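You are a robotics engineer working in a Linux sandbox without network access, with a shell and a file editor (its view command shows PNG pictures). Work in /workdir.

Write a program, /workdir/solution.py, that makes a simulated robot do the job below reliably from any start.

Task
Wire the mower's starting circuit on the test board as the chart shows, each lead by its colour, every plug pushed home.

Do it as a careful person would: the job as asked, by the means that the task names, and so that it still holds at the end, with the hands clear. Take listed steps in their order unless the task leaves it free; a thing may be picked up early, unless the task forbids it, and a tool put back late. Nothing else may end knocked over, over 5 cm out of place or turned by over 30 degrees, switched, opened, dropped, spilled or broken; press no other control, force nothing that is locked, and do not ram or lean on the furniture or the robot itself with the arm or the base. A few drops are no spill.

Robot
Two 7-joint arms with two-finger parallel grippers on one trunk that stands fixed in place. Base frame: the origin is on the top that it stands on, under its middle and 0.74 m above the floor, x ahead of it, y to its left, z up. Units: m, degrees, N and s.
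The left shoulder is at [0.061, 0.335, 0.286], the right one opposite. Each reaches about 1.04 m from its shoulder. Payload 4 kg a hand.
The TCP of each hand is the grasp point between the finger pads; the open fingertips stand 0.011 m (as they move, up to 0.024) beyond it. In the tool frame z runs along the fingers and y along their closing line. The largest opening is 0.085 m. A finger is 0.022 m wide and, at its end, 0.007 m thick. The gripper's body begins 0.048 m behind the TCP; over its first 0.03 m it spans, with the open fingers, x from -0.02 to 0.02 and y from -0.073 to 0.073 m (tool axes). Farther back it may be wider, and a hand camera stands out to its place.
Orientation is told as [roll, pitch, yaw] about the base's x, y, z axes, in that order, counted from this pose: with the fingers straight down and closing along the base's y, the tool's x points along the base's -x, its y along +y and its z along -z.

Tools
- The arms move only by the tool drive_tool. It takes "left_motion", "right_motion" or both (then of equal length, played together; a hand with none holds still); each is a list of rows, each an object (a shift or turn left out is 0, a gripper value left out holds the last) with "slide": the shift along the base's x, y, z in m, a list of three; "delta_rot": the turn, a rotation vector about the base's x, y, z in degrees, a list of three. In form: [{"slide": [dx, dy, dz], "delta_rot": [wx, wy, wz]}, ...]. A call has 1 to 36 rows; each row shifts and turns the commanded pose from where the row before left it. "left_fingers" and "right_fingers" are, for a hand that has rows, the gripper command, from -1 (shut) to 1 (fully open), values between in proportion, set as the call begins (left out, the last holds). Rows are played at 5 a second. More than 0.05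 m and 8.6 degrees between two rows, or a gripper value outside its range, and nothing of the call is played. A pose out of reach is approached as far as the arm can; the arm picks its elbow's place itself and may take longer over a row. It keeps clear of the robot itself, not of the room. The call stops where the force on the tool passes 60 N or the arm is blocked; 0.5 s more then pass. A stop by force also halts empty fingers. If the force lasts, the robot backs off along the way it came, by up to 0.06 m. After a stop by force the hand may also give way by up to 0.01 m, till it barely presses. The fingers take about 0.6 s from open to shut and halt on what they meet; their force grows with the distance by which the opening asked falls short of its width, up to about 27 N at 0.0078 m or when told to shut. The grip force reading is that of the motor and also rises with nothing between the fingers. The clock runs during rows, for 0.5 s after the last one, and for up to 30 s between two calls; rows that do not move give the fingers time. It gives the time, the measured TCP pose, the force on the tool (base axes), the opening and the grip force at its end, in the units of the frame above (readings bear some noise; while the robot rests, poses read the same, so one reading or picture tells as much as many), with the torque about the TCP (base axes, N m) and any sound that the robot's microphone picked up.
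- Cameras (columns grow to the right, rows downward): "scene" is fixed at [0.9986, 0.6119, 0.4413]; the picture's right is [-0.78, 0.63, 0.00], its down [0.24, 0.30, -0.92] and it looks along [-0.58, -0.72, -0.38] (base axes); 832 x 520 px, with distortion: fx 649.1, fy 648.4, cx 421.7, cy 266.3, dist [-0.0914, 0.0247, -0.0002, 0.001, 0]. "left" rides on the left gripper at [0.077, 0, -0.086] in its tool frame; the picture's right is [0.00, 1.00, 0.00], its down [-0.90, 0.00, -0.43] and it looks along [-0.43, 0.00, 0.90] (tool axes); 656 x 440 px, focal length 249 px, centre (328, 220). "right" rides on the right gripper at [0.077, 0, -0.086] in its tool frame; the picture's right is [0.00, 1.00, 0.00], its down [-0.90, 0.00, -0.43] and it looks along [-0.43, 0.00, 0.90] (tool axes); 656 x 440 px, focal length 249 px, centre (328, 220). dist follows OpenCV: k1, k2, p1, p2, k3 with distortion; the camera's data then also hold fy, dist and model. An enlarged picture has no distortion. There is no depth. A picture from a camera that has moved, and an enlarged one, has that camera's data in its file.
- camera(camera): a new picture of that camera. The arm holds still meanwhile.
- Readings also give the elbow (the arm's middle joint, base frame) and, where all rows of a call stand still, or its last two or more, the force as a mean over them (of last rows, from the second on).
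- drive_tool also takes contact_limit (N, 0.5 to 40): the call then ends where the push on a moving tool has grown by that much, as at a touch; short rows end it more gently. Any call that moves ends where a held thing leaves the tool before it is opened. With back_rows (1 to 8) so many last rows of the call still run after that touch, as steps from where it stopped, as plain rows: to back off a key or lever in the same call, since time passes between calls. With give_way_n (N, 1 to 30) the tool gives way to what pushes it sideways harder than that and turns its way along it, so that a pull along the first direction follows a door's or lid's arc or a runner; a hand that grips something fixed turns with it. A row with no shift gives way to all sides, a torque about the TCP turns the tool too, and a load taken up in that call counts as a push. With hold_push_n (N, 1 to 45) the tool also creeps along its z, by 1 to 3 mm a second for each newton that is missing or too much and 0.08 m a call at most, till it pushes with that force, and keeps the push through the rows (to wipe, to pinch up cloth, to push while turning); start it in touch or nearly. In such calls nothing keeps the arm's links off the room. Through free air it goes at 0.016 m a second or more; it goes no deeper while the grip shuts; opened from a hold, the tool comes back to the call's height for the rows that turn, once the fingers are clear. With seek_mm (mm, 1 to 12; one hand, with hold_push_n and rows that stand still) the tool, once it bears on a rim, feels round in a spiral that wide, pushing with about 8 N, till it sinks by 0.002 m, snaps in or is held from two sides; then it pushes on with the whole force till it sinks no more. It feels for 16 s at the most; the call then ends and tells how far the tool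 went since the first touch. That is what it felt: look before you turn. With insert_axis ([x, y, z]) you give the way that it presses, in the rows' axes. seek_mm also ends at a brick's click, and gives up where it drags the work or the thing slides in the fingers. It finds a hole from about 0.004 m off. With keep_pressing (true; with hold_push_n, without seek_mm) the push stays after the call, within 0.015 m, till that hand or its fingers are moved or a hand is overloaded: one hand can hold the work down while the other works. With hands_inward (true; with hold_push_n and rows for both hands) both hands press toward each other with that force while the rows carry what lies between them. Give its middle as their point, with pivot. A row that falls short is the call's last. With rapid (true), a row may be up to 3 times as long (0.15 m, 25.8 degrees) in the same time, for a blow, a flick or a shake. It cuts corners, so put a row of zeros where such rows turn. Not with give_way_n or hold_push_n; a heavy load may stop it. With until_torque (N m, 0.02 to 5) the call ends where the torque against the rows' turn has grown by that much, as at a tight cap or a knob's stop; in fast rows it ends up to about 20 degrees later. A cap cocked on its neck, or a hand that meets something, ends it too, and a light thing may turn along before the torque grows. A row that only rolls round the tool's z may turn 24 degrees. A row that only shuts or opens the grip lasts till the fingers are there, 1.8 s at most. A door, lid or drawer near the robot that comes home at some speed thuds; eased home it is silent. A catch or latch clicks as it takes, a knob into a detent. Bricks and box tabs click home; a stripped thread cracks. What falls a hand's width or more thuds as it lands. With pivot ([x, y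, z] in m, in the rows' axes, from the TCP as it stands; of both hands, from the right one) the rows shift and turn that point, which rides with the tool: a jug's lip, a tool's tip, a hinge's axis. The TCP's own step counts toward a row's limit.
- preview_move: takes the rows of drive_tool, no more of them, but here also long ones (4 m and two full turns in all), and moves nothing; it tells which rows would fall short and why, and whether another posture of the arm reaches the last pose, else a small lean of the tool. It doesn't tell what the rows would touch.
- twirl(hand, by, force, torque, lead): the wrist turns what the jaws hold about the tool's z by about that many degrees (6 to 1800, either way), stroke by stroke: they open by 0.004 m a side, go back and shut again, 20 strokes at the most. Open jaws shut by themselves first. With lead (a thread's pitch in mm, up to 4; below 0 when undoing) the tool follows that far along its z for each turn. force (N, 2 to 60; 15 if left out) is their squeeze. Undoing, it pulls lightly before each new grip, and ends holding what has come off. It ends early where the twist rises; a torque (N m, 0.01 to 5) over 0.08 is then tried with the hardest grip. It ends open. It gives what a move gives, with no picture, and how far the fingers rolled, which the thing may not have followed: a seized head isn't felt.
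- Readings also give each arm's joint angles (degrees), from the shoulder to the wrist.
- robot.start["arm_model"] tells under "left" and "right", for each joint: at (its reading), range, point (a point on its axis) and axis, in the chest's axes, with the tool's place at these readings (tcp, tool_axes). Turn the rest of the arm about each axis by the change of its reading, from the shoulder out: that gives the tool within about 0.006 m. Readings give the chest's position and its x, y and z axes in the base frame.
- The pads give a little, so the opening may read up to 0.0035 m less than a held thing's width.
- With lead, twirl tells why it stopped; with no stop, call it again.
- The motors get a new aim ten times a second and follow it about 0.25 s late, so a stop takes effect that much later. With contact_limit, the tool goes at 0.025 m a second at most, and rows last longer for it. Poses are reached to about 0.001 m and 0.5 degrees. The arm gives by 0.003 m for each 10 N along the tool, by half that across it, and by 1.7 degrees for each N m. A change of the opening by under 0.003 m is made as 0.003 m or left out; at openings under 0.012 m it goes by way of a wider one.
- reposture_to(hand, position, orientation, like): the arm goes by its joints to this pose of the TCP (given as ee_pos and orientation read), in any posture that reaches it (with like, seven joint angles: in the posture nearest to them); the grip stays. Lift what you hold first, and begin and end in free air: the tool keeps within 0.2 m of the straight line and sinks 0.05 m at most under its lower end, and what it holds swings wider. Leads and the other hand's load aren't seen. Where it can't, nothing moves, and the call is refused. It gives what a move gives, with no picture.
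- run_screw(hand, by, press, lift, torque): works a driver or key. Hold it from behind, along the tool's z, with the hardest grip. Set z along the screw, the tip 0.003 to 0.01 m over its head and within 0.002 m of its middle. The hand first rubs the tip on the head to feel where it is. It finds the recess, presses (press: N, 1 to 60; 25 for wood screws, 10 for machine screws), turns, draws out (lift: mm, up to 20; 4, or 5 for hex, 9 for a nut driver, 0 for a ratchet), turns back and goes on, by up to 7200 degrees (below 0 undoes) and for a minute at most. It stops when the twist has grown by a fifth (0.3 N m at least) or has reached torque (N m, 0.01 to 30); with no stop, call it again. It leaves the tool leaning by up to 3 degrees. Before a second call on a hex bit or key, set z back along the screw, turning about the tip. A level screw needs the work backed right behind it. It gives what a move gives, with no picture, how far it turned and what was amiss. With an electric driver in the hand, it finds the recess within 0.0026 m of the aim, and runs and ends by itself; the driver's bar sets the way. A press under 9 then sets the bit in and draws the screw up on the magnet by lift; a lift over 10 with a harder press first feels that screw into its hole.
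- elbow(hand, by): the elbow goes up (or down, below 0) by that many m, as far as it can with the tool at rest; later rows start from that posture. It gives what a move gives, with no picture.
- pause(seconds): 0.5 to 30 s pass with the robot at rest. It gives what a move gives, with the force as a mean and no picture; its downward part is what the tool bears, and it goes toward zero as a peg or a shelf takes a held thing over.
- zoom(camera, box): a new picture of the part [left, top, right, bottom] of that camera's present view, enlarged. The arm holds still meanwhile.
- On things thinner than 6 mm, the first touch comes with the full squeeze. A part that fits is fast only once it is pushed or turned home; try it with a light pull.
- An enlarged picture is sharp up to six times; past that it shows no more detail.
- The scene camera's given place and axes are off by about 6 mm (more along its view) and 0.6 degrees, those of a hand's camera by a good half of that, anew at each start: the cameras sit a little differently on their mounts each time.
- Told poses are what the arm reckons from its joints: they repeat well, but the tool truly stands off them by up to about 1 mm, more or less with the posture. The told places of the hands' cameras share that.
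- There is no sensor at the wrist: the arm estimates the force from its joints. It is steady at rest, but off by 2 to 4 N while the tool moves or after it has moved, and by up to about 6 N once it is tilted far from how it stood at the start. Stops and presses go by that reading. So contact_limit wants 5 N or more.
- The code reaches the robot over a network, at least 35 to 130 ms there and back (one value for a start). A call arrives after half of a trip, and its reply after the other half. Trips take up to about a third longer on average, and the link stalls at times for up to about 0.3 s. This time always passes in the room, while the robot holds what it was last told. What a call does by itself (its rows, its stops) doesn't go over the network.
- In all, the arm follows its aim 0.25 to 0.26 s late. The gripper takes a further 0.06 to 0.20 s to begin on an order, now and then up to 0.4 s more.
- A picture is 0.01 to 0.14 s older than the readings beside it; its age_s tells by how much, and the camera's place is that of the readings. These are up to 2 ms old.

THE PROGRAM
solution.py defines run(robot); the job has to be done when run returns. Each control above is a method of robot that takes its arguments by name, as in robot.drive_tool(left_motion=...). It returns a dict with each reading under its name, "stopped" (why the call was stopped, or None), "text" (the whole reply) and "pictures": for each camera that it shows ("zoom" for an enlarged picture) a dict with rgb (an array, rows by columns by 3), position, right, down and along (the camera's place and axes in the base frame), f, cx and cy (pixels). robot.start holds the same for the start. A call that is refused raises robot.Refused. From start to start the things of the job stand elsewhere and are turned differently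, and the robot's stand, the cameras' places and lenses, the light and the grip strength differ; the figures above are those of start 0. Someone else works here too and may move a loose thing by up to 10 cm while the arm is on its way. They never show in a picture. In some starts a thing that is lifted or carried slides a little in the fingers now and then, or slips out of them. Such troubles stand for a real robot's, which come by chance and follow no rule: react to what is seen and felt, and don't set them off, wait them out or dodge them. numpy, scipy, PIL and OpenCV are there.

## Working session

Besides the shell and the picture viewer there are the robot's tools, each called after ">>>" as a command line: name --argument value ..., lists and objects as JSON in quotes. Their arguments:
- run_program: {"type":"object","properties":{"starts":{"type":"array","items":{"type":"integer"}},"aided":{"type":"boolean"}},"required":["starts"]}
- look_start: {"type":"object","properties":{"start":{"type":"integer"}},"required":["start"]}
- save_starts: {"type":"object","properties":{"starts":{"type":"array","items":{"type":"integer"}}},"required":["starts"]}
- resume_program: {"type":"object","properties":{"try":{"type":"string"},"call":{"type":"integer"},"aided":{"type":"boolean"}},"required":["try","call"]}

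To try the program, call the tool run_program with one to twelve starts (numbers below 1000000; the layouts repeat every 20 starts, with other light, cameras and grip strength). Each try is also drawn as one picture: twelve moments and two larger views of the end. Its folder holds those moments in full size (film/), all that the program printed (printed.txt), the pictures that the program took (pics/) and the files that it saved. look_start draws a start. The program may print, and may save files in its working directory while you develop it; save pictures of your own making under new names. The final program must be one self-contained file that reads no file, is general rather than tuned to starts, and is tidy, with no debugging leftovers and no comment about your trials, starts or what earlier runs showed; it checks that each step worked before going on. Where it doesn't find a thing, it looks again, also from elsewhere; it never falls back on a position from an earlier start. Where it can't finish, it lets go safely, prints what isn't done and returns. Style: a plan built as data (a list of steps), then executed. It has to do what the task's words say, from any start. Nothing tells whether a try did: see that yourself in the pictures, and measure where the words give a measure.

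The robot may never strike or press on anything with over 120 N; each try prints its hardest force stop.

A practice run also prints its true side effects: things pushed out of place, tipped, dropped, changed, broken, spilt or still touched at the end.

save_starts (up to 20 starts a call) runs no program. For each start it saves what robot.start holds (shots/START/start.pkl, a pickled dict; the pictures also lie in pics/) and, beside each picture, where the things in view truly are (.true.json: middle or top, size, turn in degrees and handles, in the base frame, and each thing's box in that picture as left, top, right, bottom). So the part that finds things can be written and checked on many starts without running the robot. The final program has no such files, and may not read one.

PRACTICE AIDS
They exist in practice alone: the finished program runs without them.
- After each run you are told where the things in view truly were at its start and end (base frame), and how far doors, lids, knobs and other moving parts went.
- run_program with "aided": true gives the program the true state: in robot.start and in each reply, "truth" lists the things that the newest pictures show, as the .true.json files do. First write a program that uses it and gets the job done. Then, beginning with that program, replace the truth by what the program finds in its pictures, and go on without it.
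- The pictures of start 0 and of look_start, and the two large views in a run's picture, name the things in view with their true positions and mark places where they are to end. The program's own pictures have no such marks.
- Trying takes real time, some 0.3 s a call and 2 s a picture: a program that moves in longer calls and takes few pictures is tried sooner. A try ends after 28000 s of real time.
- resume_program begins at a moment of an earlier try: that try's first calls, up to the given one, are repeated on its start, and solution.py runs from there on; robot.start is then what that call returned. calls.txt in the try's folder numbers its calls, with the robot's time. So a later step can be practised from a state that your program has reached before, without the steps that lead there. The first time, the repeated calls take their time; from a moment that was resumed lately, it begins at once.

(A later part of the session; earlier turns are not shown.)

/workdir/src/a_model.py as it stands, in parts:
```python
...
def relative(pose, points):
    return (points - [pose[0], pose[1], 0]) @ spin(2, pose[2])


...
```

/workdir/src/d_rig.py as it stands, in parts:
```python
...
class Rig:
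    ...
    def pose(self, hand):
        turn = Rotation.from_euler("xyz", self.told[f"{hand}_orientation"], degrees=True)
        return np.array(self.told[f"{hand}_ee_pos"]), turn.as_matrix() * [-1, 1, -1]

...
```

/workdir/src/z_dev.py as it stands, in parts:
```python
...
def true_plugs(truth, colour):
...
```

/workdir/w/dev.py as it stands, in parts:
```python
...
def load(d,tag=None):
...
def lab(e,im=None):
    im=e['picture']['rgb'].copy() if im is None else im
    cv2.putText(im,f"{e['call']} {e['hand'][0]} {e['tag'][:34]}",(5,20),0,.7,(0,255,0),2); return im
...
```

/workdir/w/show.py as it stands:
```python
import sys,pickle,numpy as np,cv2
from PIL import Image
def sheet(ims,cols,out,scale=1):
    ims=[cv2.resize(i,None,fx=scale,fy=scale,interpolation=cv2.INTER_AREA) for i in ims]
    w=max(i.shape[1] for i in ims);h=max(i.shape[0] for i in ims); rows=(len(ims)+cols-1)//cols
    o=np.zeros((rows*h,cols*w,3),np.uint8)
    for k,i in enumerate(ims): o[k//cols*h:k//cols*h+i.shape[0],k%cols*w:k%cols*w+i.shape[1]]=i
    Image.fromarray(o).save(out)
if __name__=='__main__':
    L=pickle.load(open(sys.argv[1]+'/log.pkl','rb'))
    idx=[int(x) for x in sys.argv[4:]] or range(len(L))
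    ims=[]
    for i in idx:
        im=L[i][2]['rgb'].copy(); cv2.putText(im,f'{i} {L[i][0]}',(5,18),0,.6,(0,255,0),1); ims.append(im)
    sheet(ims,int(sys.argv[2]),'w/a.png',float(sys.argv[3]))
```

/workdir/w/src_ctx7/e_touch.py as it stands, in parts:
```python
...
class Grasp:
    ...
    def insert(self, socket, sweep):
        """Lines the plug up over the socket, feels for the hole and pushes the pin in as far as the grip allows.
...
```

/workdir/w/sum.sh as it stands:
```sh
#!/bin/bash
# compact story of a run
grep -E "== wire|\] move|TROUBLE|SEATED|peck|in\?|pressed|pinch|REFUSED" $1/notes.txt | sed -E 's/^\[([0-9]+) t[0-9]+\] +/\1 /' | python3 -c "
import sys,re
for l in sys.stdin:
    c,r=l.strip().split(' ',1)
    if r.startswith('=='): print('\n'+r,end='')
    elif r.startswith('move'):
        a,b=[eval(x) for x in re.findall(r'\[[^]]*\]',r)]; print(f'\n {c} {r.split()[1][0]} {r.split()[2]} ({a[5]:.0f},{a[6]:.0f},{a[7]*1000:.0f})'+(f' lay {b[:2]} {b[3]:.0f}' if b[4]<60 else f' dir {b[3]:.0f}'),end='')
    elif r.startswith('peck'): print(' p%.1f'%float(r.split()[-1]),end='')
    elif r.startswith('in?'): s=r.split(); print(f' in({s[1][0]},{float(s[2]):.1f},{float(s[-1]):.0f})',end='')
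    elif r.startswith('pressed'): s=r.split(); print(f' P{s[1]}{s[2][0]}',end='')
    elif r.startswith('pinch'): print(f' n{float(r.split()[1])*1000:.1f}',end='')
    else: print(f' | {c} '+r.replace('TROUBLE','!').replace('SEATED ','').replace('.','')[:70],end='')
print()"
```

>>> run_program --starts '[400,401,402,403,407,408,409,412]' --aided true

```text
start 400: the program ran to its end; ended at 869 s after 501 calls; force stops 0; side effects: none; picture: runs/023_start400/film.png
truly, at the start (base frame, m): red lead middle [0.424, -0.547, 0.001]; red plug middle [0.546, -0.518, 0.006], turned 115.0 degrees; red plug middle [0.526, -0.475, 0.006], turned 115.0 degrees; blue lead middle [0.338, 0.18, 0.003]; blue plug middle [0.432, 0.141, 0.006], turned 84.0 degrees; blue plug middle [0.437, 0.189, 0.006], turned 84.0 degrees; black lead middle [0.418, -0.359, 0.003]; black plug middle [0.535, -0.403, 0.006], turned 81.0 degrees; black plug middle [0.543, -0.355, 0.006], turned 81.0 degrees; yellow lead middle [0.338, 0.284, 0.003]; yellow plug middle [0.458, 0.276, 0.006], turned 98.0 degrees; yellow plug middle [0.452, 0.324, 0.006], turned 98.0 degrees; wiring chart middle [0.189, 0.011, 0.133], turned 91.0 degrees
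truly, at the end (base frame, m): red lead middle [0.316, -0.1, 0.156]; red plug middle [0.361, -0.201, 0.109], turned 135.0 degrees; red plug middle [0.356, 0.0, 0.083], turned -170.0 degrees; blue lead middle [0.415, 0.042, 0.139]; blue plug middle [0.356, 0.046, 0.083], turned 58.0 degrees; blue plug middle [0.466, -0.047, 0.063], turned 92.0 degrees; black lead middle [0.394, -0.21, 0.119]; black plug middle [0.466, -0.093, 0.063], turned 17.0 degrees; black plug middle [0.361, -0.269, 0.109], turned -13.0 degrees; yellow lead middle [0.382, -0.134, 0.137]; yellow plug middle [0.466, -0.188, 0.063], turned -1.0 degrees; yellow plug middle [0.356, -0.046, 0.083], turned 70.0 degrees
All four leads are wired as the chart shows.
plugged 8 doubted set() failures [0, 0, 0, 0]

start 401: the program ran to its end; ended at 850 s after 500 calls; force stops 0; side effects: none; picture: runs/023_start401/film.png
truly, at the start (base frame, m): red lead middle [0.375, -0.521, 0.003]; red plug middle [0.5, -0.513, 0.006], turned 104.0 degrees; red plug middle [0.488, -0.467, 0.006], turned 104.0 degrees; blue lead middle [0.386, 0.201, 0.003]; blue plug middle [0.488, 0.173, 0.006], turned 88.0 degrees; blue plug middle [0.49, 0.221, 0.006], turned 87.0 degrees; black lead middle [0.307, -0.372, 0.003]; black plug middle [0.419, -0.428, 0.006], turned 75.0 degrees; black plug middle [0.432, -0.382, 0.006], turned 75.0 degrees; yellow lead middle [0.393, 0.296, 0.003]; yellow plug middle [0.513, 0.283, 0.006], turned 95.0 degrees; yellow plug middle [0.508, 0.331, 0.006], turned 95.0 degrees; wiring chart middle [0.189, -0.024, 0.133], turned 90.0 degrees
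truly, at the end (base frame, m): red lead middle [0.313, -0.101, 0.159]; red plug middle [0.361, -0.201, 0.109], turned 159.0 degrees; red plug middle [0.356, 0.0, 0.083], turned -165.0 degrees; blue lead middle [0.425, 0.028, 0.154]; blue plug middle [0.356, 0.046, 0.083], turned 72.0 degrees; blue plug middle [0.466, -0.047, 0.063], turned 98.0 degrees; black lead middle [0.387, -0.217, 0.127]; black plug middle [0.466, -0.093, 0.067], turned 25.0 degrees; black plug middle [0.361, -0.269, 0.109], turned 47.0 degrees; yellow lead middle [0.425, -0.073, 0.079]; yellow plug middle [0.356, -0.046, 0.083], turned 71.0 degrees; yellow plug middle [0.466, -0.188, 0.063], turned 179.0 degrees
All four leads are wired as the chart shows.
plugged 8 doubted set() failures [0, 0, 0, 0]

start 402: the program ran to its end; ended at 1148 s after 648 calls; force stops 0; side effects: tb blue lead a on the floor; tb blue lead b on the floor; picture: runs/023_start402/film.png
truly, at the start (base frame, m): red lead middle [0.172, -0.95, 0.0]; red plug middle [0.292, -0.913, 0.006], turned 118.0 degrees; red plug middle [0.269, -0.871, 0.006], turned 118.0 degrees; blue lead middle [0.291, -0.254, 0.003]; blue plug middle [0.367, -0.331, 0.006], turned 73.0 degrees; blue plug middle [0.381, -0.285, 0.006], turned 73.0 degrees; black lead middle [0.102, -0.845, 0.003]; black plug middle [0.215, -0.792, 0.006], turned 126.0 degrees; black plug middle [0.187, -0.753, 0.006], turned 126.0 degrees; yellow lead middle [0.177, -0.096, 0.003]; yellow plug middle [0.275, -0.166, 0.006], turned 66.0 degrees; yellow plug middle [0.295, -0.123, 0.006], turned 66.0 degrees; rusty rewind spring middle [0.332, 0.09, 0.006], turned 90.0 degrees
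truly, at the end (base frame, m): red lead middle [0.109, -0.503, 0.136]; red plug middle [0.161, -0.601, 0.109], turned 106.0 degrees; red plug middle [0.156, -0.4, 0.083], turned -173.0 degrees; black lead middle [0.102, -0.845, 0.003]; black plug middle [0.214, -0.79, 0.006], turned 128.0 degrees; black plug middle [0.187, -0.753, 0.006], turned 126.0 degrees; yellow lead middle [0.179, -0.543, 0.135]; yellow plug middle [0.266, -0.588, 0.063], turned -1.0 degrees; yellow plug middle [0.156, -0.446, 0.083], turned 57.0 degrees; rope reel middle [0.212, 0.21, 0.014], turned 90.0 degrees; rusty rewind spring middle [0.332, 0.09, 0.006], turned 90.0 degrees; yellow scrap tray middle [0.142, 0.06, 0.014], turned 90.0 degrees; wiring chart middle [-0.056, -0.614, 0.133], turned 78.0 degrees
aborted in wire the blue lead
plugged 4 doubted set() failures [0, 0, 7, 0]

start 403: the program ran to its end; ended at 778 s after 470 calls; force stops 0; side effects: none; picture: runs/023_start403/film.png
truly, at the start (base frame, m): red lead middle [0.341, -0.446, 0.003]; red plug middle [0.451, -0.511, 0.006], turned 68.0 degrees; red plug middle [0.461, -0.469, 0.006], turned 70.0 degrees; blue lead middle [0.359, 0.202, 0.003]; blue plug middle [0.455, 0.158, 0.006], turned 79.0 degrees; blue plug middle [0.464, 0.205, 0.006], turned 79.0 degrees; black lead middle [0.419, -0.396, 0.004]; black plug middle [0.543, -0.383, 0.006], turned 106.0 degrees; black plug middle [0.529, -0.336, 0.006], turned 106.0 degrees; yellow lead middle [0.355, 0.27, 0.003]; yellow plug middle [0.479, 0.277, 0.006], turned 117.0 degrees; yellow plug middle [0.457, 0.319, 0.006], turned 117.0 degrees; wiring chart middle [0.179, 0.027, 0.133], turned 86.0 degrees
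truly, at the end (base frame, m): red lead middle [0.322, -0.099, 0.166]; red plug middle [0.361, -0.201, 0.109], turned 160.0 degrees; red plug middle [0.356, 0.0, 0.083], turned -138.0 degrees; blue lead middle [0.425, 0.03, 0.152]; blue plug middle [0.356, 0.046, 0.083], turned 73.0 degrees; blue plug middle [0.466, -0.047, 0.063], turned 101.0 degrees; black lead middle [0.39, -0.212, 0.116]; black plug middle [0.466, -0.093, 0.063], turned 13.0 degrees; black plug middle [0.361, -0.269, 0.109], turned -2.0 degrees; yellow lead middle [0.438, -0.081, 0.101]; yellow plug middle [0.356, -0.046, 0.083], turned 61.0 degrees; yellow plug middle [0.466, -0.188, 0.063], turned 171.0 degrees
All four leads are wired as the chart shows.
plugged 8 doubted set() failures [0, 0, 0, 0]

start 407: the program ran to its end; ended at 1082 s after 605 calls; force stops 0; side effects: none; picture: runs/023_start407/film.png
truly, at the start (base frame, m): red lead middle [0.161, -0.848, 0.003]; red plug middle [0.276, -0.897, 0.006], turned 78.0 degrees; red plug middle [0.286, -0.85, 0.006], turned 78.0 degrees; blue lead middle [0.118, -0.246, 0.003]; black lead middle [0.261, -0.818, 0.003]; black plug middle [0.386, -0.837, 0.006], turned 121.0 degrees; black plug middle [0.361, -0.796, 0.006], turned 121.0 degrees; yellow lead middle [0.137, -0.052, 0.003]; yellow plug middle [0.239, -0.112, 0.006], turned 68.0 degrees; yellow plug middle [0.257, -0.068, 0.006], turned 68.0 degrees; rusty rewind spring middle [0.332, 0.09, 0.006], turned 90.0 degrees; wiring chart middle [-0.1, -0.627, 0.133], turned 102.0 degrees
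truly, at the end (base frame, m): red lead middle [0.109, -0.503, 0.137]; red plug middle [0.161, -0.601, 0.109], turned 107.0 degrees; red plug middle [0.156, -0.4, 0.083], turned -159.0 degrees; blue lead middle [0.195, -0.37, 0.094]; blue plug middle [0.156, -0.354, 0.083], turned 118.0 degrees; blue plug middle [0.266, -0.447, 0.063], turned -164.0 degrees; black lead middle [0.211, -0.613, 0.112]; black plug middle [0.266, -0.493, 0.063], turned -120.0 degrees; black plug middle [0.161, -0.669, 0.109], turned 85.0 degrees; yellow lead middle [0.176, -0.547, 0.12]; yellow plug middle [0.266, -0.588, 0.063], turned 4.0 degrees; yellow plug middle [0.156, -0.446, 0.083], turned 71.0 degrees
All four leads are wired as the chart shows.
plugged 8 doubted set() failures [0, 0, 0, 2]

start 408: the program ran to its end; ended at 541 s after 269 calls; force stops 1, the hardest at 62 N; side effects: tb yellow lead a on the floor; tb yellow lead b on the floor; picture: runs/023_start408/film.png
truly, at the start (base frame, m): red lead middle [0.128, -0.926, 0.003]; red plug middle [0.253, -0.92, 0.006], turned 104.0 degrees; red plug middle [0.242, -0.873, 0.006], turned 104.0 degrees; blue lead middle [0.207, -0.189, 0.003]; blue plug middle [0.303, -0.235, 0.006], turned 78.0 degrees; blue plug middle [0.313, -0.188, 0.006], turned 78.0 degrees; black lead middle [0.266, -0.749, 0.003]; black plug middle [0.38, -0.733, 0.006], turned 95.0 degrees; black plug middle [0.376, -0.685, 0.006], turned 95.0 degrees; yellow lead middle [0.113, -0.09, 0.003]; yellow plug middle [0.232, -0.106, 0.006], turned 94.0 degrees; yellow plug middle [0.229, -0.058, 0.006], turned 94.0 degrees; rusty rewind spring middle [0.332, 0.09, 0.006], turned 90.0 degrees; yellow scrap tray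 middle [0.142, 0.06, 0.014], turned 90.0 degrees
truly, at the end (base frame, m): red lead middle [0.128, -0.926, 0.003]; red plug middle [0.253, -0.92, 0.006], turned 104.0 degrees; red plug middle [0.242, -0.873, 0.006], turned 104.0 degrees; blue lead middle [0.207, -0.19, 0.003]; blue plug middle [0.303, -0.235, 0.006], turned 78.0 degrees; blue plug middle [0.312, -0.188, 0.006], turned 79.0 degrees; black lead middle [0.266, -0.749, 0.003]; black plug middle [0.38, -0.733, 0.006], turned 95.0 degrees; black plug middle [0.376, -0.685, 0.006], turned 95.0 degrees; rope reel middle [0.212, 0.21, 0.014], turned 90.0 degrees; rusty rewind spring middle [0.332, 0.09, 0.006], turned 90.0 degrees; yellow scrap tray middle [0.142, 0.06, 0.014], turned 90.0 degrees; wiring chart middle [-0.055, -0.612, 0.133], turned 97.0 degrees
aborted in wire the yellow lead
plugged 0 doubted set() failures [7, 0, 0, 0]

start 409: the program ran to its end; ended at 1335 s after 807 calls; force stops 0; side effects: none; picture: runs/023_start409/film.png
truly, at the start (base frame, m): red lead middle [0.233, -0.842, 0.003]; red plug middle [0.335, -0.898, 0.006], turned 57.0 degrees; red plug middle [0.36, -0.858, 0.006], turned 57.0 degrees; blue lead middle [0.3, -0.262, 0.003]; blue plug middle [0.363, -0.343, 0.006], turned 94.0 degrees; blue plug middle [0.36, -0.295, 0.006], turned 94.0 degrees; black lead middle [0.12, -0.775, 0.003]; black plug middle [0.239, -0.814, 0.006], turned 83.0 degrees; black plug middle [0.245, -0.766, 0.006], turned 83.0 degrees; yellow lead middle [0.185, -0.141, 0.003]; yellow plug middle [0.305, -0.132, 0.006], turned 106.0 degrees; yellow plug middle [0.292, -0.085, 0.006], turned 106.0 degrees; wiring chart middle [-0.086, -0.612,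 0.133], turned 89.0 degrees; rusty rewind spring middle [0.332, 0.09, 0.006], turned 90.0 degrees; yellow scrap tray middle [0.142, 0.06, 0.014], turned 90.0 degrees
truly, at the end (base frame, m): red lead middle [0.125, -0.505, 0.129]; red plug middle [0.161, -0.601, 0.109], turned 61.0 degrees; red plug middle [0.156, -0.401, 0.083], turned -101.0 degrees; blue lead middle [0.239, -0.364, 0.125]; blue plug middle [0.156, -0.354, 0.084], turned 120.0 degrees; blue plug middle [0.266, -0.447, 0.063], turned 111.0 degrees; black lead middle [0.246, -0.612, 0.109]; black plug middle [0.266, -0.493, 0.063], turned -83.0 degrees; black plug middle [0.161, -0.669, 0.109], turned -146.0 degrees; yellow lead middle [0.205, -0.475, 0.093]; yellow plug middle [0.156, -0.446, 0.083], turned 137.0 degrees; yellow plug middle [0.266, -0.588, 0.063], turned 124.0 degrees; wiring chart middle [-0.086, -0.612, 0.133], turned 89.0 degrees
All four leads are wired as the chart shows.
plugged 8 doubted set() failures [0, 0, 0, 2]

start 412: the program ran to its end; ended at 980 s after 576 calls; force stops 0; side effects: none; picture: runs/023_start412/film.png
truly, at the start (base frame, m): red lead middle [0.444, -0.432, 0.003]; red plug middle [0.569, -0.425, 0.006], turned 104.0 degrees; red plug middle [0.558, -0.378, 0.006], turned 104.0 degrees; blue lead middle [0.497, 0.23, 0.003]; blue plug middle [0.579, 0.165, 0.006], turned 98.0 degrees; blue plug middle [0.573, 0.213, 0.006], turned 98.0 degrees; black lead middle [0.31, -0.282, 0.003]; black plug middle [0.435, -0.29, 0.006], turned 97.0 degrees; black plug middle [0.429, -0.242, 0.006], turned 97.0 degrees; yellow lead middle [0.313, 0.45, 0.003]; yellow plug middle [0.406, 0.375, 0.006], turned 61.0 degrees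; yellow plug middle [0.429, 0.417, 0.006], turned 61.0 degrees; wiring chart middle [0.175, -0.029, 0.133], turned 95.0 degrees
truly, at the end (base frame, m): red lead middle [0.345, 0.003, 0.184]; red plug middle [0.361, -0.101, 0.109], turned -164.0 degrees; red plug middle [0.356, 0.1, 0.083], turned -138.0 degrees; blue lead middle [0.395, 0.119, 0.097]; blue plug middle [0.466, 0.053, 0.063], turned -125.0 degrees; blue plug middle [0.356, 0.146, 0.083], turned -104.0 degrees; black lead middle [0.449, -0.1, 0.159]; black plug middle [0.466, 0.007, 0.063], turned 57.0 degrees; black plug middle [0.361, -0.169, 0.109], turned 130.0 degrees; yellow lead middle [0.446, 0.004, 0.107]; yellow plug middle [0.466, -0.088, 0.063], turned 31.0 degrees; yellow plug middle [0.356, 0.054, 0.084], turned -10.0 degrees; leaflet middle [0.093, 0.89, 0.133], turned 90.0 degrees
All four leads are wired as the chart shows.
plugged 8 doubted set() failures [0, 0, 2, 0]
```

```bash
cd /workdir; for s in 401 402 408; do echo "#### $s"; w/sum.sh runs/023_start$s; done
```

```text
#### 401

== wire the yellow lead
 83 r 2 (37,180,0) dir -15 p3.5 P10- in(T,8.6,0) P22s n6.8 | 122 solenoid COIL [-0 -0  0]
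 129 l 2.6 (30,180,0) dir 45 p-0.8 p0.6 P10- in(T,7.3,1) P22s n6.8 | 171 switch START [ 1 -0  0]
== wire the red lead
 180 r 1.5 (23,180,0) dir 75 p7.8 in(T,8.2,0) P22s n6.8 | 215 battery + [ 0 -0  0]
 224 l 1.1 (41,0,0) dir 15 | 233 ! its plug lies askew
 233 l 1.1 (48,0,0) dir 0 p0.2 P10- p5.0 P10- in(T,8.5,0) P22s n6.0 | 280 solenoid IN [-0 -0  0]
== wire the blue lead
 285 r 1.1 (30,180,0) dir -15 p1.7 P10- in(T,6.0,1) P22s n6.8 | 328 solenoid OUT [-0 -0  0]
 332 r 0.9 (23,180,0) dir -45 p6.3 in(T,5.9,1) P22s n7.2 | 367 motor + [0 0 0]
== wire the black lead
 373 r 2.2 (15,180,0) dir -45 p8.2 in(T,6.6,1) P22s n7.2 | 408 battery - [ 1 -0  0]
 415 l 3.8 (37,180,0) dir 30 p5.2 P10- in(T,8.8,0) P22- n6.4 P32- n7.5 | 474 motor - [0 0 4]
#### 402

== wire the yellow lead
 73 r 2.3 (15,180,0) dir -30 p7.0 in(T,6.4,2) P22s n6.8 | 108 solenoid COIL [-0  1  0]
 113 l 2.9 (23,180,0) dir 75 p5.7 P10- in(T,10.1,0) P22s n7.2 | 158 switch START [-0  0  0]
== wire the red lead
 167 r 1.4 (23,180,0) dir 30 p5.0 P10- in(T,6.2,0) P22s n7.2 | 205 battery + [-0  0  0]
 210 r 1.7 (23,180,0) dir 0 | 216 ! its plug lies askew
 216 r 1.1 (23,180,0) dir -0 p5.2 P10- in(T,6.9,1) n7.6 P32s n6.8 | 258 solenoid IN [0 1 0]
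== wire the blue lead
 264 r 1.5 (-25,0,0) lay [0.373, -0.519] -106
 324 r 0.8 (37,180,0) dir -105 p5.6 P10- in(T,8.0,1) P22s n6.8 | 363 motor + [-19 -63 109]
 375 r 0.1 (60,0,0) dir 285 n0.0 | 419 ! no loose plug of it was found | 453 ! no loose plug of it was found | 497 ! no loose plug of it was found | 533 ! no loose plug of it was found | 568 ! no loose plug of it was found | 612 ! no loose plug of it was found | 648 ! no loose plug of it was found
#### 408

== wire the yellow lead
 74 r 2.8 (15,180,0) dir -15 p7.2 in(T,7.1,1) P22s n6.6 | 114 solenoid COIL [-0 -0  0]
 119 l 3.8 (23,180,0) dir 75 p2.5 P10- in(T,7.4,3) P22- n7.7 P32- n2.8 | 177 ! its plug isn't felt in switch START
 177 r 0.2 (60,0,0) dir 330 | 178 ! the left arm didn't get there (stopped (left hand): the arm was bloc
 178 r 0.2 (60,0,0) dir 315 | 179 ! the left arm didn't get there (stopped (left hand): the arm was bloc
 179 r 0.1 (60,0,0) dir 15 | 180 ! the left arm didn't get there (stopped (left hand): the force on the
 180 r 0.2 (60,180,0) dir 30 n0.0 | 206 ! no way was found to handle its plug | 210 ! no way was found to handle its plug
 210 r 4 (37,180,0) lay [0.373, -0.579] 270 | 269 ! no loose plug of it was found
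```

```bash
cd /workdir && cat > w/mv.sh <<'E'
#!/bin/bash
awk -v a=$2 -v b=$3 '$1>=a && $1<=b' $1/moves.txt | sed -E 's/q\[[^]]*\]//; s/\{?"(left|right) joints allow[^]]*\]//; s/ t[0-9.]+ / /; s/stopped( in row [0-9]+)? \([a-z]+ hand\)://; s/; the commanded pose[^{,]*//; s/, as far along.*call//' | cut -c1-${4:-170}
E
chmod +x w/mv.sh; w/mv.sh runs/023_start402 355 372; echo; w/mv.sh runs/023_start408 150 184; python3 - <<'E'
import sys; sys.path.insert(0,'w')
from dev import *
ims=[]
for r,a,b,n in (('401',440,480,3),('402',340,364,3),('408',138,177,3)):
    L=[e for e in load('runs/023_start'+r) if a<=e['call']<=b]
    print([(e['call'],e['tag'][:8]) for e in L])
    L=[e for e in L if 'sight' in e['tag']][:1]+[e for e in L if 'measure' in e['tag']][-1:]+([e for e in L if 'dev_se' in e['tag']] or L[-3:-2])
    ims+=[lab(e) for e in L]
sheet(ims,3,'w/a.png',0.85)
E
```

```text
355 drive right [0.2609, -0.4666, 0.0822] [0.1, 53.5, -104.9] F[0.8, -3.4, 1.1] op 0.0115 31.8    }
356 drive right [0.2609, -0.4667, 0.0823] [0.1, 53.4, -104.9] F[0.5, -3.6, 1.0] op 0.0223 0.0    }
357 drive right [0.2635, -0.4563, 0.1041] [0.0, 53.4, -104.9] F[-2.2, -5.7, -4.6] op 0.0223 0.1    }
358 drive right [0.263, -0.4565, 0.1048] [-0.1, 53.4, -105.0] F[-2.2, -5.5, -5.7] op 0.0223 0.1    }
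359 drive right [0.264, -0.4562, 0.105] [-0.1, 53.3, -105.0] F[-3.0, -5.4, -6.4] op 0.022 0.0    }
360 drive right [0.2643, -0.4561, 0.1055] [0.3, 53.6, -104.7] F[-0.9, -5.1, -2.0] op 0.0068 31.3    }
361 drive right [0.2637, -0.4558, 0.1067] [0.1, 53.4, -104.8] F[-1.9, -4.9, -5.9] op 0.0216 0.1    }
362 drive right [0.2504, -0.5106, 0.2079] [0.3, 53.5, -104.7] F[1.3, -3.3, -1.6] op 0.022 0.0    , 'heard': 'pop'}
364 repos right [0.2574, -0.4945, 0.2388] [-38.6, 7.3, -140.8] F[-0.6, -2.7, 0.0] op 0.022 0.4  [ 0.  0. -0. -0.  0. -0. -0.]  
365 repos right [0.305, -0.4968, 0.3024] [0.0, -29.8, -179.7] F[-1.6, 0.2, 0.2] op 0.022 0.1  [-2.  1. -4. -0.  1.  1. -2.]  {'heard': 'thud, thud, thud'}
371 repos right [0.3562, -0.4298, 0.273] [-1.3, -37.1, -159.4] F[-2.4, -0.1, 2.5] op 0.022 0.2  [-0.  0. -1.  0.  0.  0. -0.]  
372 repos right [0.3862, -0.346, 0.2509] [0.2, -45.0, -139.9] F[-3.9, -0.5, 1.7] op 0.022 0.0  [-0. -0.  0.  0. -0. -0.  0.]  

151 drive left [0.2707, -0.5686, 0.0843] [-0.6, 68.2, 74.5] F[-1.8, 0.7, 9.6] op 0.0119 33.7    }
152 drive left [0.2706, -0.5692, 0.0839] [-1.3, 68.7, 73.6] F[-1.7, 0.8, 15.0] op 0.0119 33.2    }
153 drive left [0.2706, -0.57, 0.0831] [-2.0, 69.6, 73.0] F[-1.1, -0.5, 19.7] op 0.0119 33.9    }
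154 drive left [0.2706, -0.5702, 0.0827] [-2.1, 70.0, 72.8] F[-2.6, -2.1, 22.8] op 0.0115 34.0    }
155 drive left [0.2706, -0.5702, 0.0826] [-2.1, 70.1, 72.8] F[-2.9, -0.8, 24.5] op 0.0115 34.2    }
156 drive left [0.2705, -0.5701, 0.0822] [-2.8, 70.3, 72.3] F[-0.9, -4.0, 24.6] op 0.0115 34.1    }
157 drive left [0.2706, -0.5699, 0.0822] [-2.2, 70.6, 72.8] F[0.2, -4.3, 2.8] op 0.0115 33.7    the arm was blocked, 'stops so far': 1, 'stopped in row 4 (left hand)': 't
158 drive left [0.2706, -0.5698, 0.0821] [-2.8, 70.9, 72.1] F[-0.6, 1.3, 10.3] op 0.0115 33.8    , 'stops so far': 1}
159 drive left [0.271, -0.5707, 0.0831] [1.1, 68.8, 75.8] F[0.5, -3.2, -0.3] op 0.0115 34.1    the arm was blocked, 'stops so far': 2, 'stopped in row 32 (left hand)': 't
160 drive left [0.2711, -0.5707, 0.0831] [1.1, 68.8, 75.8] F[1.3, -3.7, 0.9] op 0.0224 0.1    , 'stops so far': 2}
161 drive left [0.2698, -0.5732, 0.1052] [1.1, 68.8, 75.8] F[1.3, -4.0, 0.4] op 0.0224 0.0    , 'stops so far': 2}
162 drive left [0.2697, -0.5732, 0.105] [1.1, 68.8, 75.8] F[0.9, -3.8, 0.3] op 0.0077 34.1    , 'stops so far': 2}
163 drive left [0.27, -0.5743, 0.1041] [1.1, 69.4, 75.8] F[0.6, -2.7, 6.4] op 0.0077 33.6    , 'stops so far': 2}
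164 drive left [0.2705, -0.5753, 0.1036] [0.4, 70.0, 75.1] F[-0.6, 0.0, 13.6] op 0.0077 33.8    , 'stops so far': 2}
165 drive left [0.2707, -0.5758, 0.1033] [-0.2, 70.7, 74.5] F[-0.3, 0.8, 20.0] op 0.0077 33.9    , 'stops so far': 2}
166 drive left [0.2707, -0.5754, 0.1031] [-0.7, 71.4, 74.0] F[0.6, -0.7, 3.3] op 0.0077 33.6    the arm was blocked, 'stops so far': 3, 'stopped in row 10 (left hand)': '
167 drive left [0.2706, -0.5754, 0.103] [-1.4, 71.9, 73.2] F[-0.1, 1.5, 9.8] op 0.0077 34.0    , 'stops so far': 3}
168 drive left [0.2708, -0.5757, 0.1027] [-1.8, 72.5, 72.7] F[-1.2, 3.7, 16.7] op 0.0077 33.5    , 'stops so far': 3}
169 drive left [0.2707, -0.5757, 0.1025] [-2.7, 73.3, 71.8] F[-1.7, 3.1, 22.5] op 0.0077 34.4    , 'stops so far': 3}
170 drive left [0.2709, -0.5748, 0.1023] [-3.2, 74.1, 71.3] F[0.6, -2.3, 2.8] op 0.0077 34.0    the arm was blocked, 'stops so far': 4, 'stopped in row 10 (left hand)': '
171 drive left [0.2738, -0.5827, 0.1514] [-3.8, 74.1, 70.8] F[1.5, -4.9, 0.1] op 0.0073 33.6    , 'stops so far': 4}
172 drive left [0.2737, -0.5821, 0.1512] [-3.8, 74.0, 70.8] F[1.0, -5.3, -1.4] op 0.022 0.0    , 'stops so far': 4}
173 drive left [0.2699, -0.5719, 0.0984] [-3.7, 74.0, 70.9] F[1.2, -4.4, 1.3] op 0.022 0.5    , 'stops so far': 4}
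174 drive left [0.2703, -0.5716, 0.099] [-3.9, 74.0, 70.8] F[0.7, -4.5, 1.2] op 0.022 0.5    , 'stops so far': 4}
175 drive left [0.2702, -0.5721, 0.0997] [-4.5, 74.0, 70.1] F[2.1, -5.4, 2.4] op 0.0028 31.9    , 'stops so far': 4}
176 drive left [0.2707, -0.5718, 0.0992] [-4.4, 74.0, 70.2] F[2.4, -3.8, 0.3] op 0.022 0.0    , 'stops so far': 4}
177 drive left [0.2882, -0.506, 0.1778] [-4.5, 74.0, 70.0] F[2.1, -4.6, -0.3] op 0.022 0.0    , 'stops so far': 4}
178 repos left [0.5223, -0.287, 0.1583] [36.5, 59.9, 119.5] F[-15.0, -10.8, 3.6] op 0.0245 6.0  [ -4. -10.   3.  -1.  -2.   1.  -0.]  the arm was blocked (hand on somethi
179 repos left [0.4887, -0.2231, 0.1664] [42.2, 47.8, 120.4] F[-17.5, -22.2, -3.7] op 0.0245 5.5  [-29. -11.   4.  -3.  12.   7. -18.]  the arm was blocked (hand on somet
180 repos left [0.5011, -0.1835, 0.1836] [40.7, 43.6, 120.8] F[4.3, 0.8, 4.2] op 0.0367 0.0  [-28. -11.   5.  -1.  14.  10. -22.]  the force on the tool passed its limit 
181 repos left [0.6386, 0.1809, 0.2488] [32.8, 24.7, 150.0] F[0.5, -3.1, 1.3] op 0.0262 0.1  [ 0. -0.  0.  0. -0. -0.  0.]  {'heard': 'thud', 'stops so far': '7, the hard
182 repos left [0.5229, 0.5465, 0.3193] [18.6, 6.8, -167.2] F[1.3, -1.8, 2.1] op 0.0262 0.0  [-0.  0. -0. -0.  0.  0.  0.]  {'stops so far': '7, the hardest at 62 N'}
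183 repos left [0.2057, 0.7251, 0.4098] [0.1, 0.0, -110.1] F[0.8, -2.4, 2.3] op 0.0262 0.0  [-1.  0. -1. -0.  0.  0. -0.]  {'stops so far': '7, the hardest at 62 N'}
184 repos right [0.2777, -0.6521, 0.2958] [14.6, 7.5, 67.2] F[-0.6, -0.1, -1.0] op 0.022 0.1  [-2. -0. -3.  0.  1. -0. -1.]  {'stops so far': '7, the hardest at 62 N'}
[(440, 'sight_ho'), (447, 'measure'), (474, 'dev_seat')]
[(345, 'measure'), (346, 'sight_ho'), (352, 'measure'), (363, 'dev_seat')]
[(142, 'measure'), (143, 'sight_ho'), (150, 'measure')]
```

View /workdir/w/a.png

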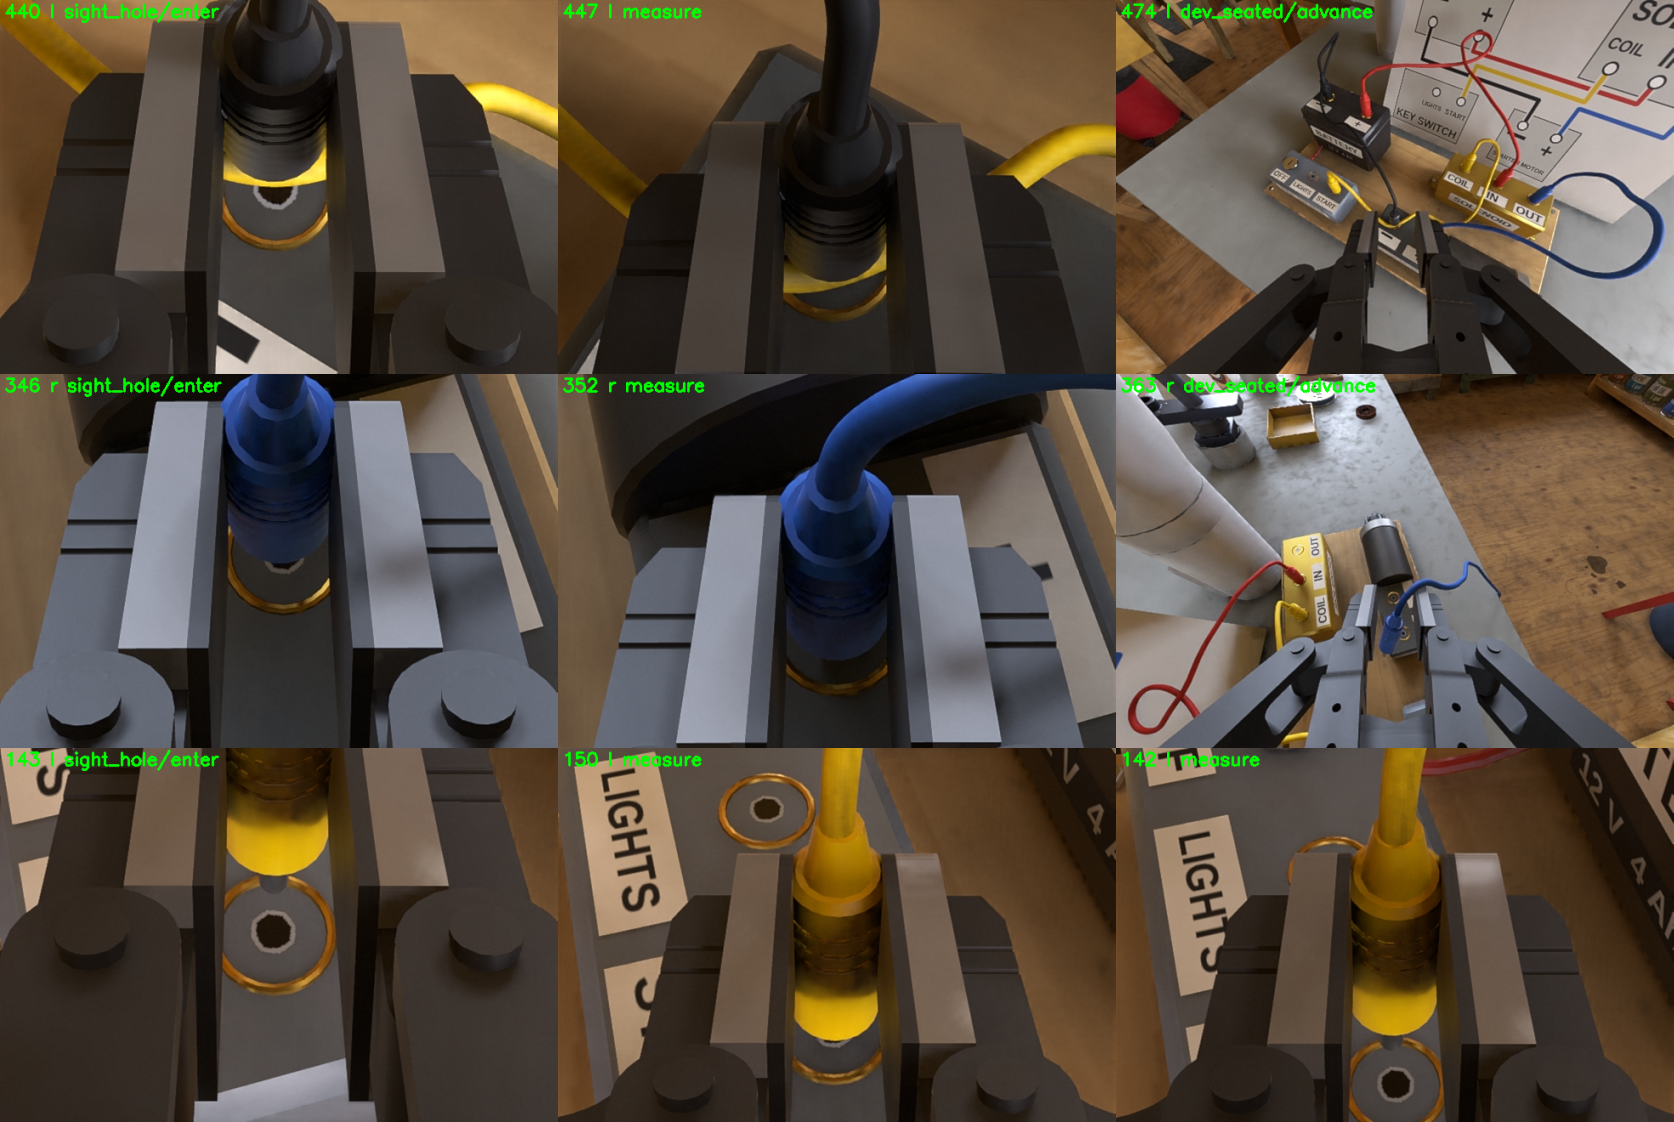

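```bash
cd /workdir && w/mv.sh runs/023_start402 332 354 150; grep -E "^(17[5-9]|180) " runs/023_start408/moves.txt | grep -o "heard[^,]*"; ls runs/023_start402/film | head -20; python3 - <<'E'
import sys; sys.path.insert(0,'w')
from dev import *
L=[e for e in load('runs/023_start402') if 250<=e['call']<=364]
print([(e['call'],e['tag'][:8]) for e in L])
for e in L:
    if e['call'] in (264,322,324,335,345,352,363): print(e['call'],[(np.round(relative(e['board'],t[0]),3).tolist(),t[2]['yaw']-90,t[2].get('tilt')) for t in true_plugs(e['truth'],'blue')])
s=[e for e in L if 'search' in e['tag'] and e['picture']['f']<300]
e=[e for e in L if e['call']==363][0]
big=cv2.resize(e['picture']['rgb'][110:330,230:558],None,fx=2,fy=2,interpolation=cv2.INTER_CUBIC)
sheet([lab(x) for x in s[-2:]]+[lab(x) for x in L if x['call'] in (330,335,345)]+[big],3,'w/a.png',0.85)
E
```

```text
332 drive right [0.3864, -0.5041, 0.042] [-0.7, -38.0, -118.5] F[-1.5, 1.5, 1.7] op 0.0216 0.0    }
333 drive right [0.3883, -0.5029, 0.0269] [0.1, -37.7, -118.9] F[-1.1, 0.8, 2.1] op 0.0216 0.0    }
334 drive right [0.3883, -0.5029, 0.0269] [0.1, -37.7, -118.4] F[-1.0, 0.6, 1.8] op 0.0115 31.2    }
335 drive right [0.3879, -0.5025, 0.0664] [0.1, -37.7, -118.4] F[-2.1, 1.6, -0.8] op 0.0115 31.7    }
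337 repos right [0.3798, -0.5038, 0.1587] [-0.1, -26.4, -116.9] F[-0.6, 1.5, -0.3] op 0.0115 32.0  [ 0. -0.  1.  0. -0. -1.  1.]  
338 repos right [0.3564, -0.4962, 0.1827] [0.1, -13.1, -114.6] F[-0.2, -0.5, 0.1] op 0.0115 31.7  [ 1. -0.  2.  0. -1. -0.  1.]  
339 repos right [0.3333, -0.4893, 0.1838] [0.0, 0.3, -112.9] F[-0.8, -0.7, -0.6] op 0.0115 31.3  [ 3. -0.  3.  0. -1. -0.  1.]  
340 repos right [0.3104, -0.4815, 0.1828] [-0.3, 13.4, -110.7] F[0.1, -2.4, -0.7] op 0.0115 31.7  [ 2. -0.  3.  0. -1. -0.  1.]  
341 repos right [0.2876, -0.4736, 0.1804] [-0.1, 26.5, -109.0] F[0.6, -2.8, -0.7] op 0.0115 31.4  [ 1.  0.  2. -0. -0.  0.  1.]  
342 repos right [0.2652, -0.4662, 0.1763] [0.0, 39.7, -106.8] F[1.0, -3.2, -0.3] op 0.0115 31.8  [ 1. -0.  1.  0. -0.  0.  1.]  
343 repos right [0.2607, -0.4675, 0.1224] [-0.3, 52.9, -105.2] F[0.8, -3.3, 0.9] op 0.0115 31.8  [-0.  0. -0.  0. -0. -0.  0.]  
344 drive right [0.2598, -0.4669, 0.1079] [0.4, 51.8, -104.6] F[1.7, -3.0, 1.0] op 0.0115 31.8    }
347 drive right [0.2612, -0.4674, 0.0989] [0.0, 53.5, -104.9] F[1.1, -2.5, 1.2] op 0.0115 32.0    }
348 drive right [0.2611, -0.4672, 0.099] [0.0, 53.5, -104.9] F[1.1, -2.7, 1.3] op 0.0115 32.3    }
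349 drive right [0.261, -0.4668, 0.0906] [0.0, 53.4, -104.9] F[1.4, -2.9, -1.2] op 0.0115 31.7    the force on the tool changed by as much as was aske
350 drive right [0.2608, -0.4667, 0.0883] [-0.1, 53.5, -105.0] F[-0.8, -5.0, 6.9] op 0.0115 31.8    }
351 drive right [0.2608, -0.4666, 0.0888] [0.0, 53.4, -104.9] F[1.1, -3.4, -1.5] op 0.0115 31.7    }
353 drive right [0.2608, -0.467, 0.0859] [0.2, 54.1, -104.7] F[0.6, -5.5, 15.7] op 0.0115 31.6    }
354 drive right [0.2608, -0.4668, 0.0821] [0.2, 53.8, -104.8] F[0.4, -5.2, 10.4] op 0.0115 32.0    , 'heard': 'snap'}
00_0s.png
01_34s.png
02_75s.png
03_133s.png
04_186s.png
05_266s.png
06_373s.png
07_521s.png
08_679s.png
09_844s.png
10_988s.png
11_1148s.png
[(258, 'dev_seat'), (261, 'search/l'), (262, 'search/l'), (263, 'confirm/'), (264, 'confirm/'), (268, 'look_clo'), (270, 'look_clo'), (275, 'measure'), (288, 'search/l'), (289, 'search/l'), (290, 'confirm/'), (292, 'search/l'), (293, 'search/l'), (294, 'search/l'), (295, 'search/l'), (296, 'search/l'), (297, 'confirm/'), (300, 'search/l'), (301, 'search/l'), (302, 'search/l'), (303, 'search/l'), (304, 'search/l'), (307, 'search/l'), (308, 'search/l'), (309, 'search/l'), (310, 'search/l'), (311, 'search/l'), (316, 'search/l'), (317, 'search/l'), (318, 'search/l'), (322, 'search/l'), (323, 'search/l'), (324, 'search/l'), (329, 'look_clo'), (331, 'look_clo'), (336, 'measure'), (345, 'measure'), (346, 'sight_ho'), (352, 'measure'), (363, 'dev_seat')]
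264 [([0.155, 0.168, 0.006], -17.0, 90), ([0.169, 0.214, 0.006], -13.0, 90)]
322 [([0.165, -0.02, 0.006], -118.0, 90), ([0.248, 0.037, -0.281], 40.0, 8)]
324 [([0.165, -0.02, 0.006], -118.0, 90), ([0.248, 0.037, -0.281], 40.0, 8)]
345 [([0.052, 0.052, 0.088], -121.0, 2), ([0.232, 0.055, -0.104], -75.0, 13)]
352 [([0.053, 0.052, 0.07], -121.0, 1), ([0.23, 0.054, -0.119], -77.0, 13)]
363 [([0.034, -0.011, 0.172], -109.0, 25), ([0.236, 0.039, -0.045], 15.0, 19)]
```

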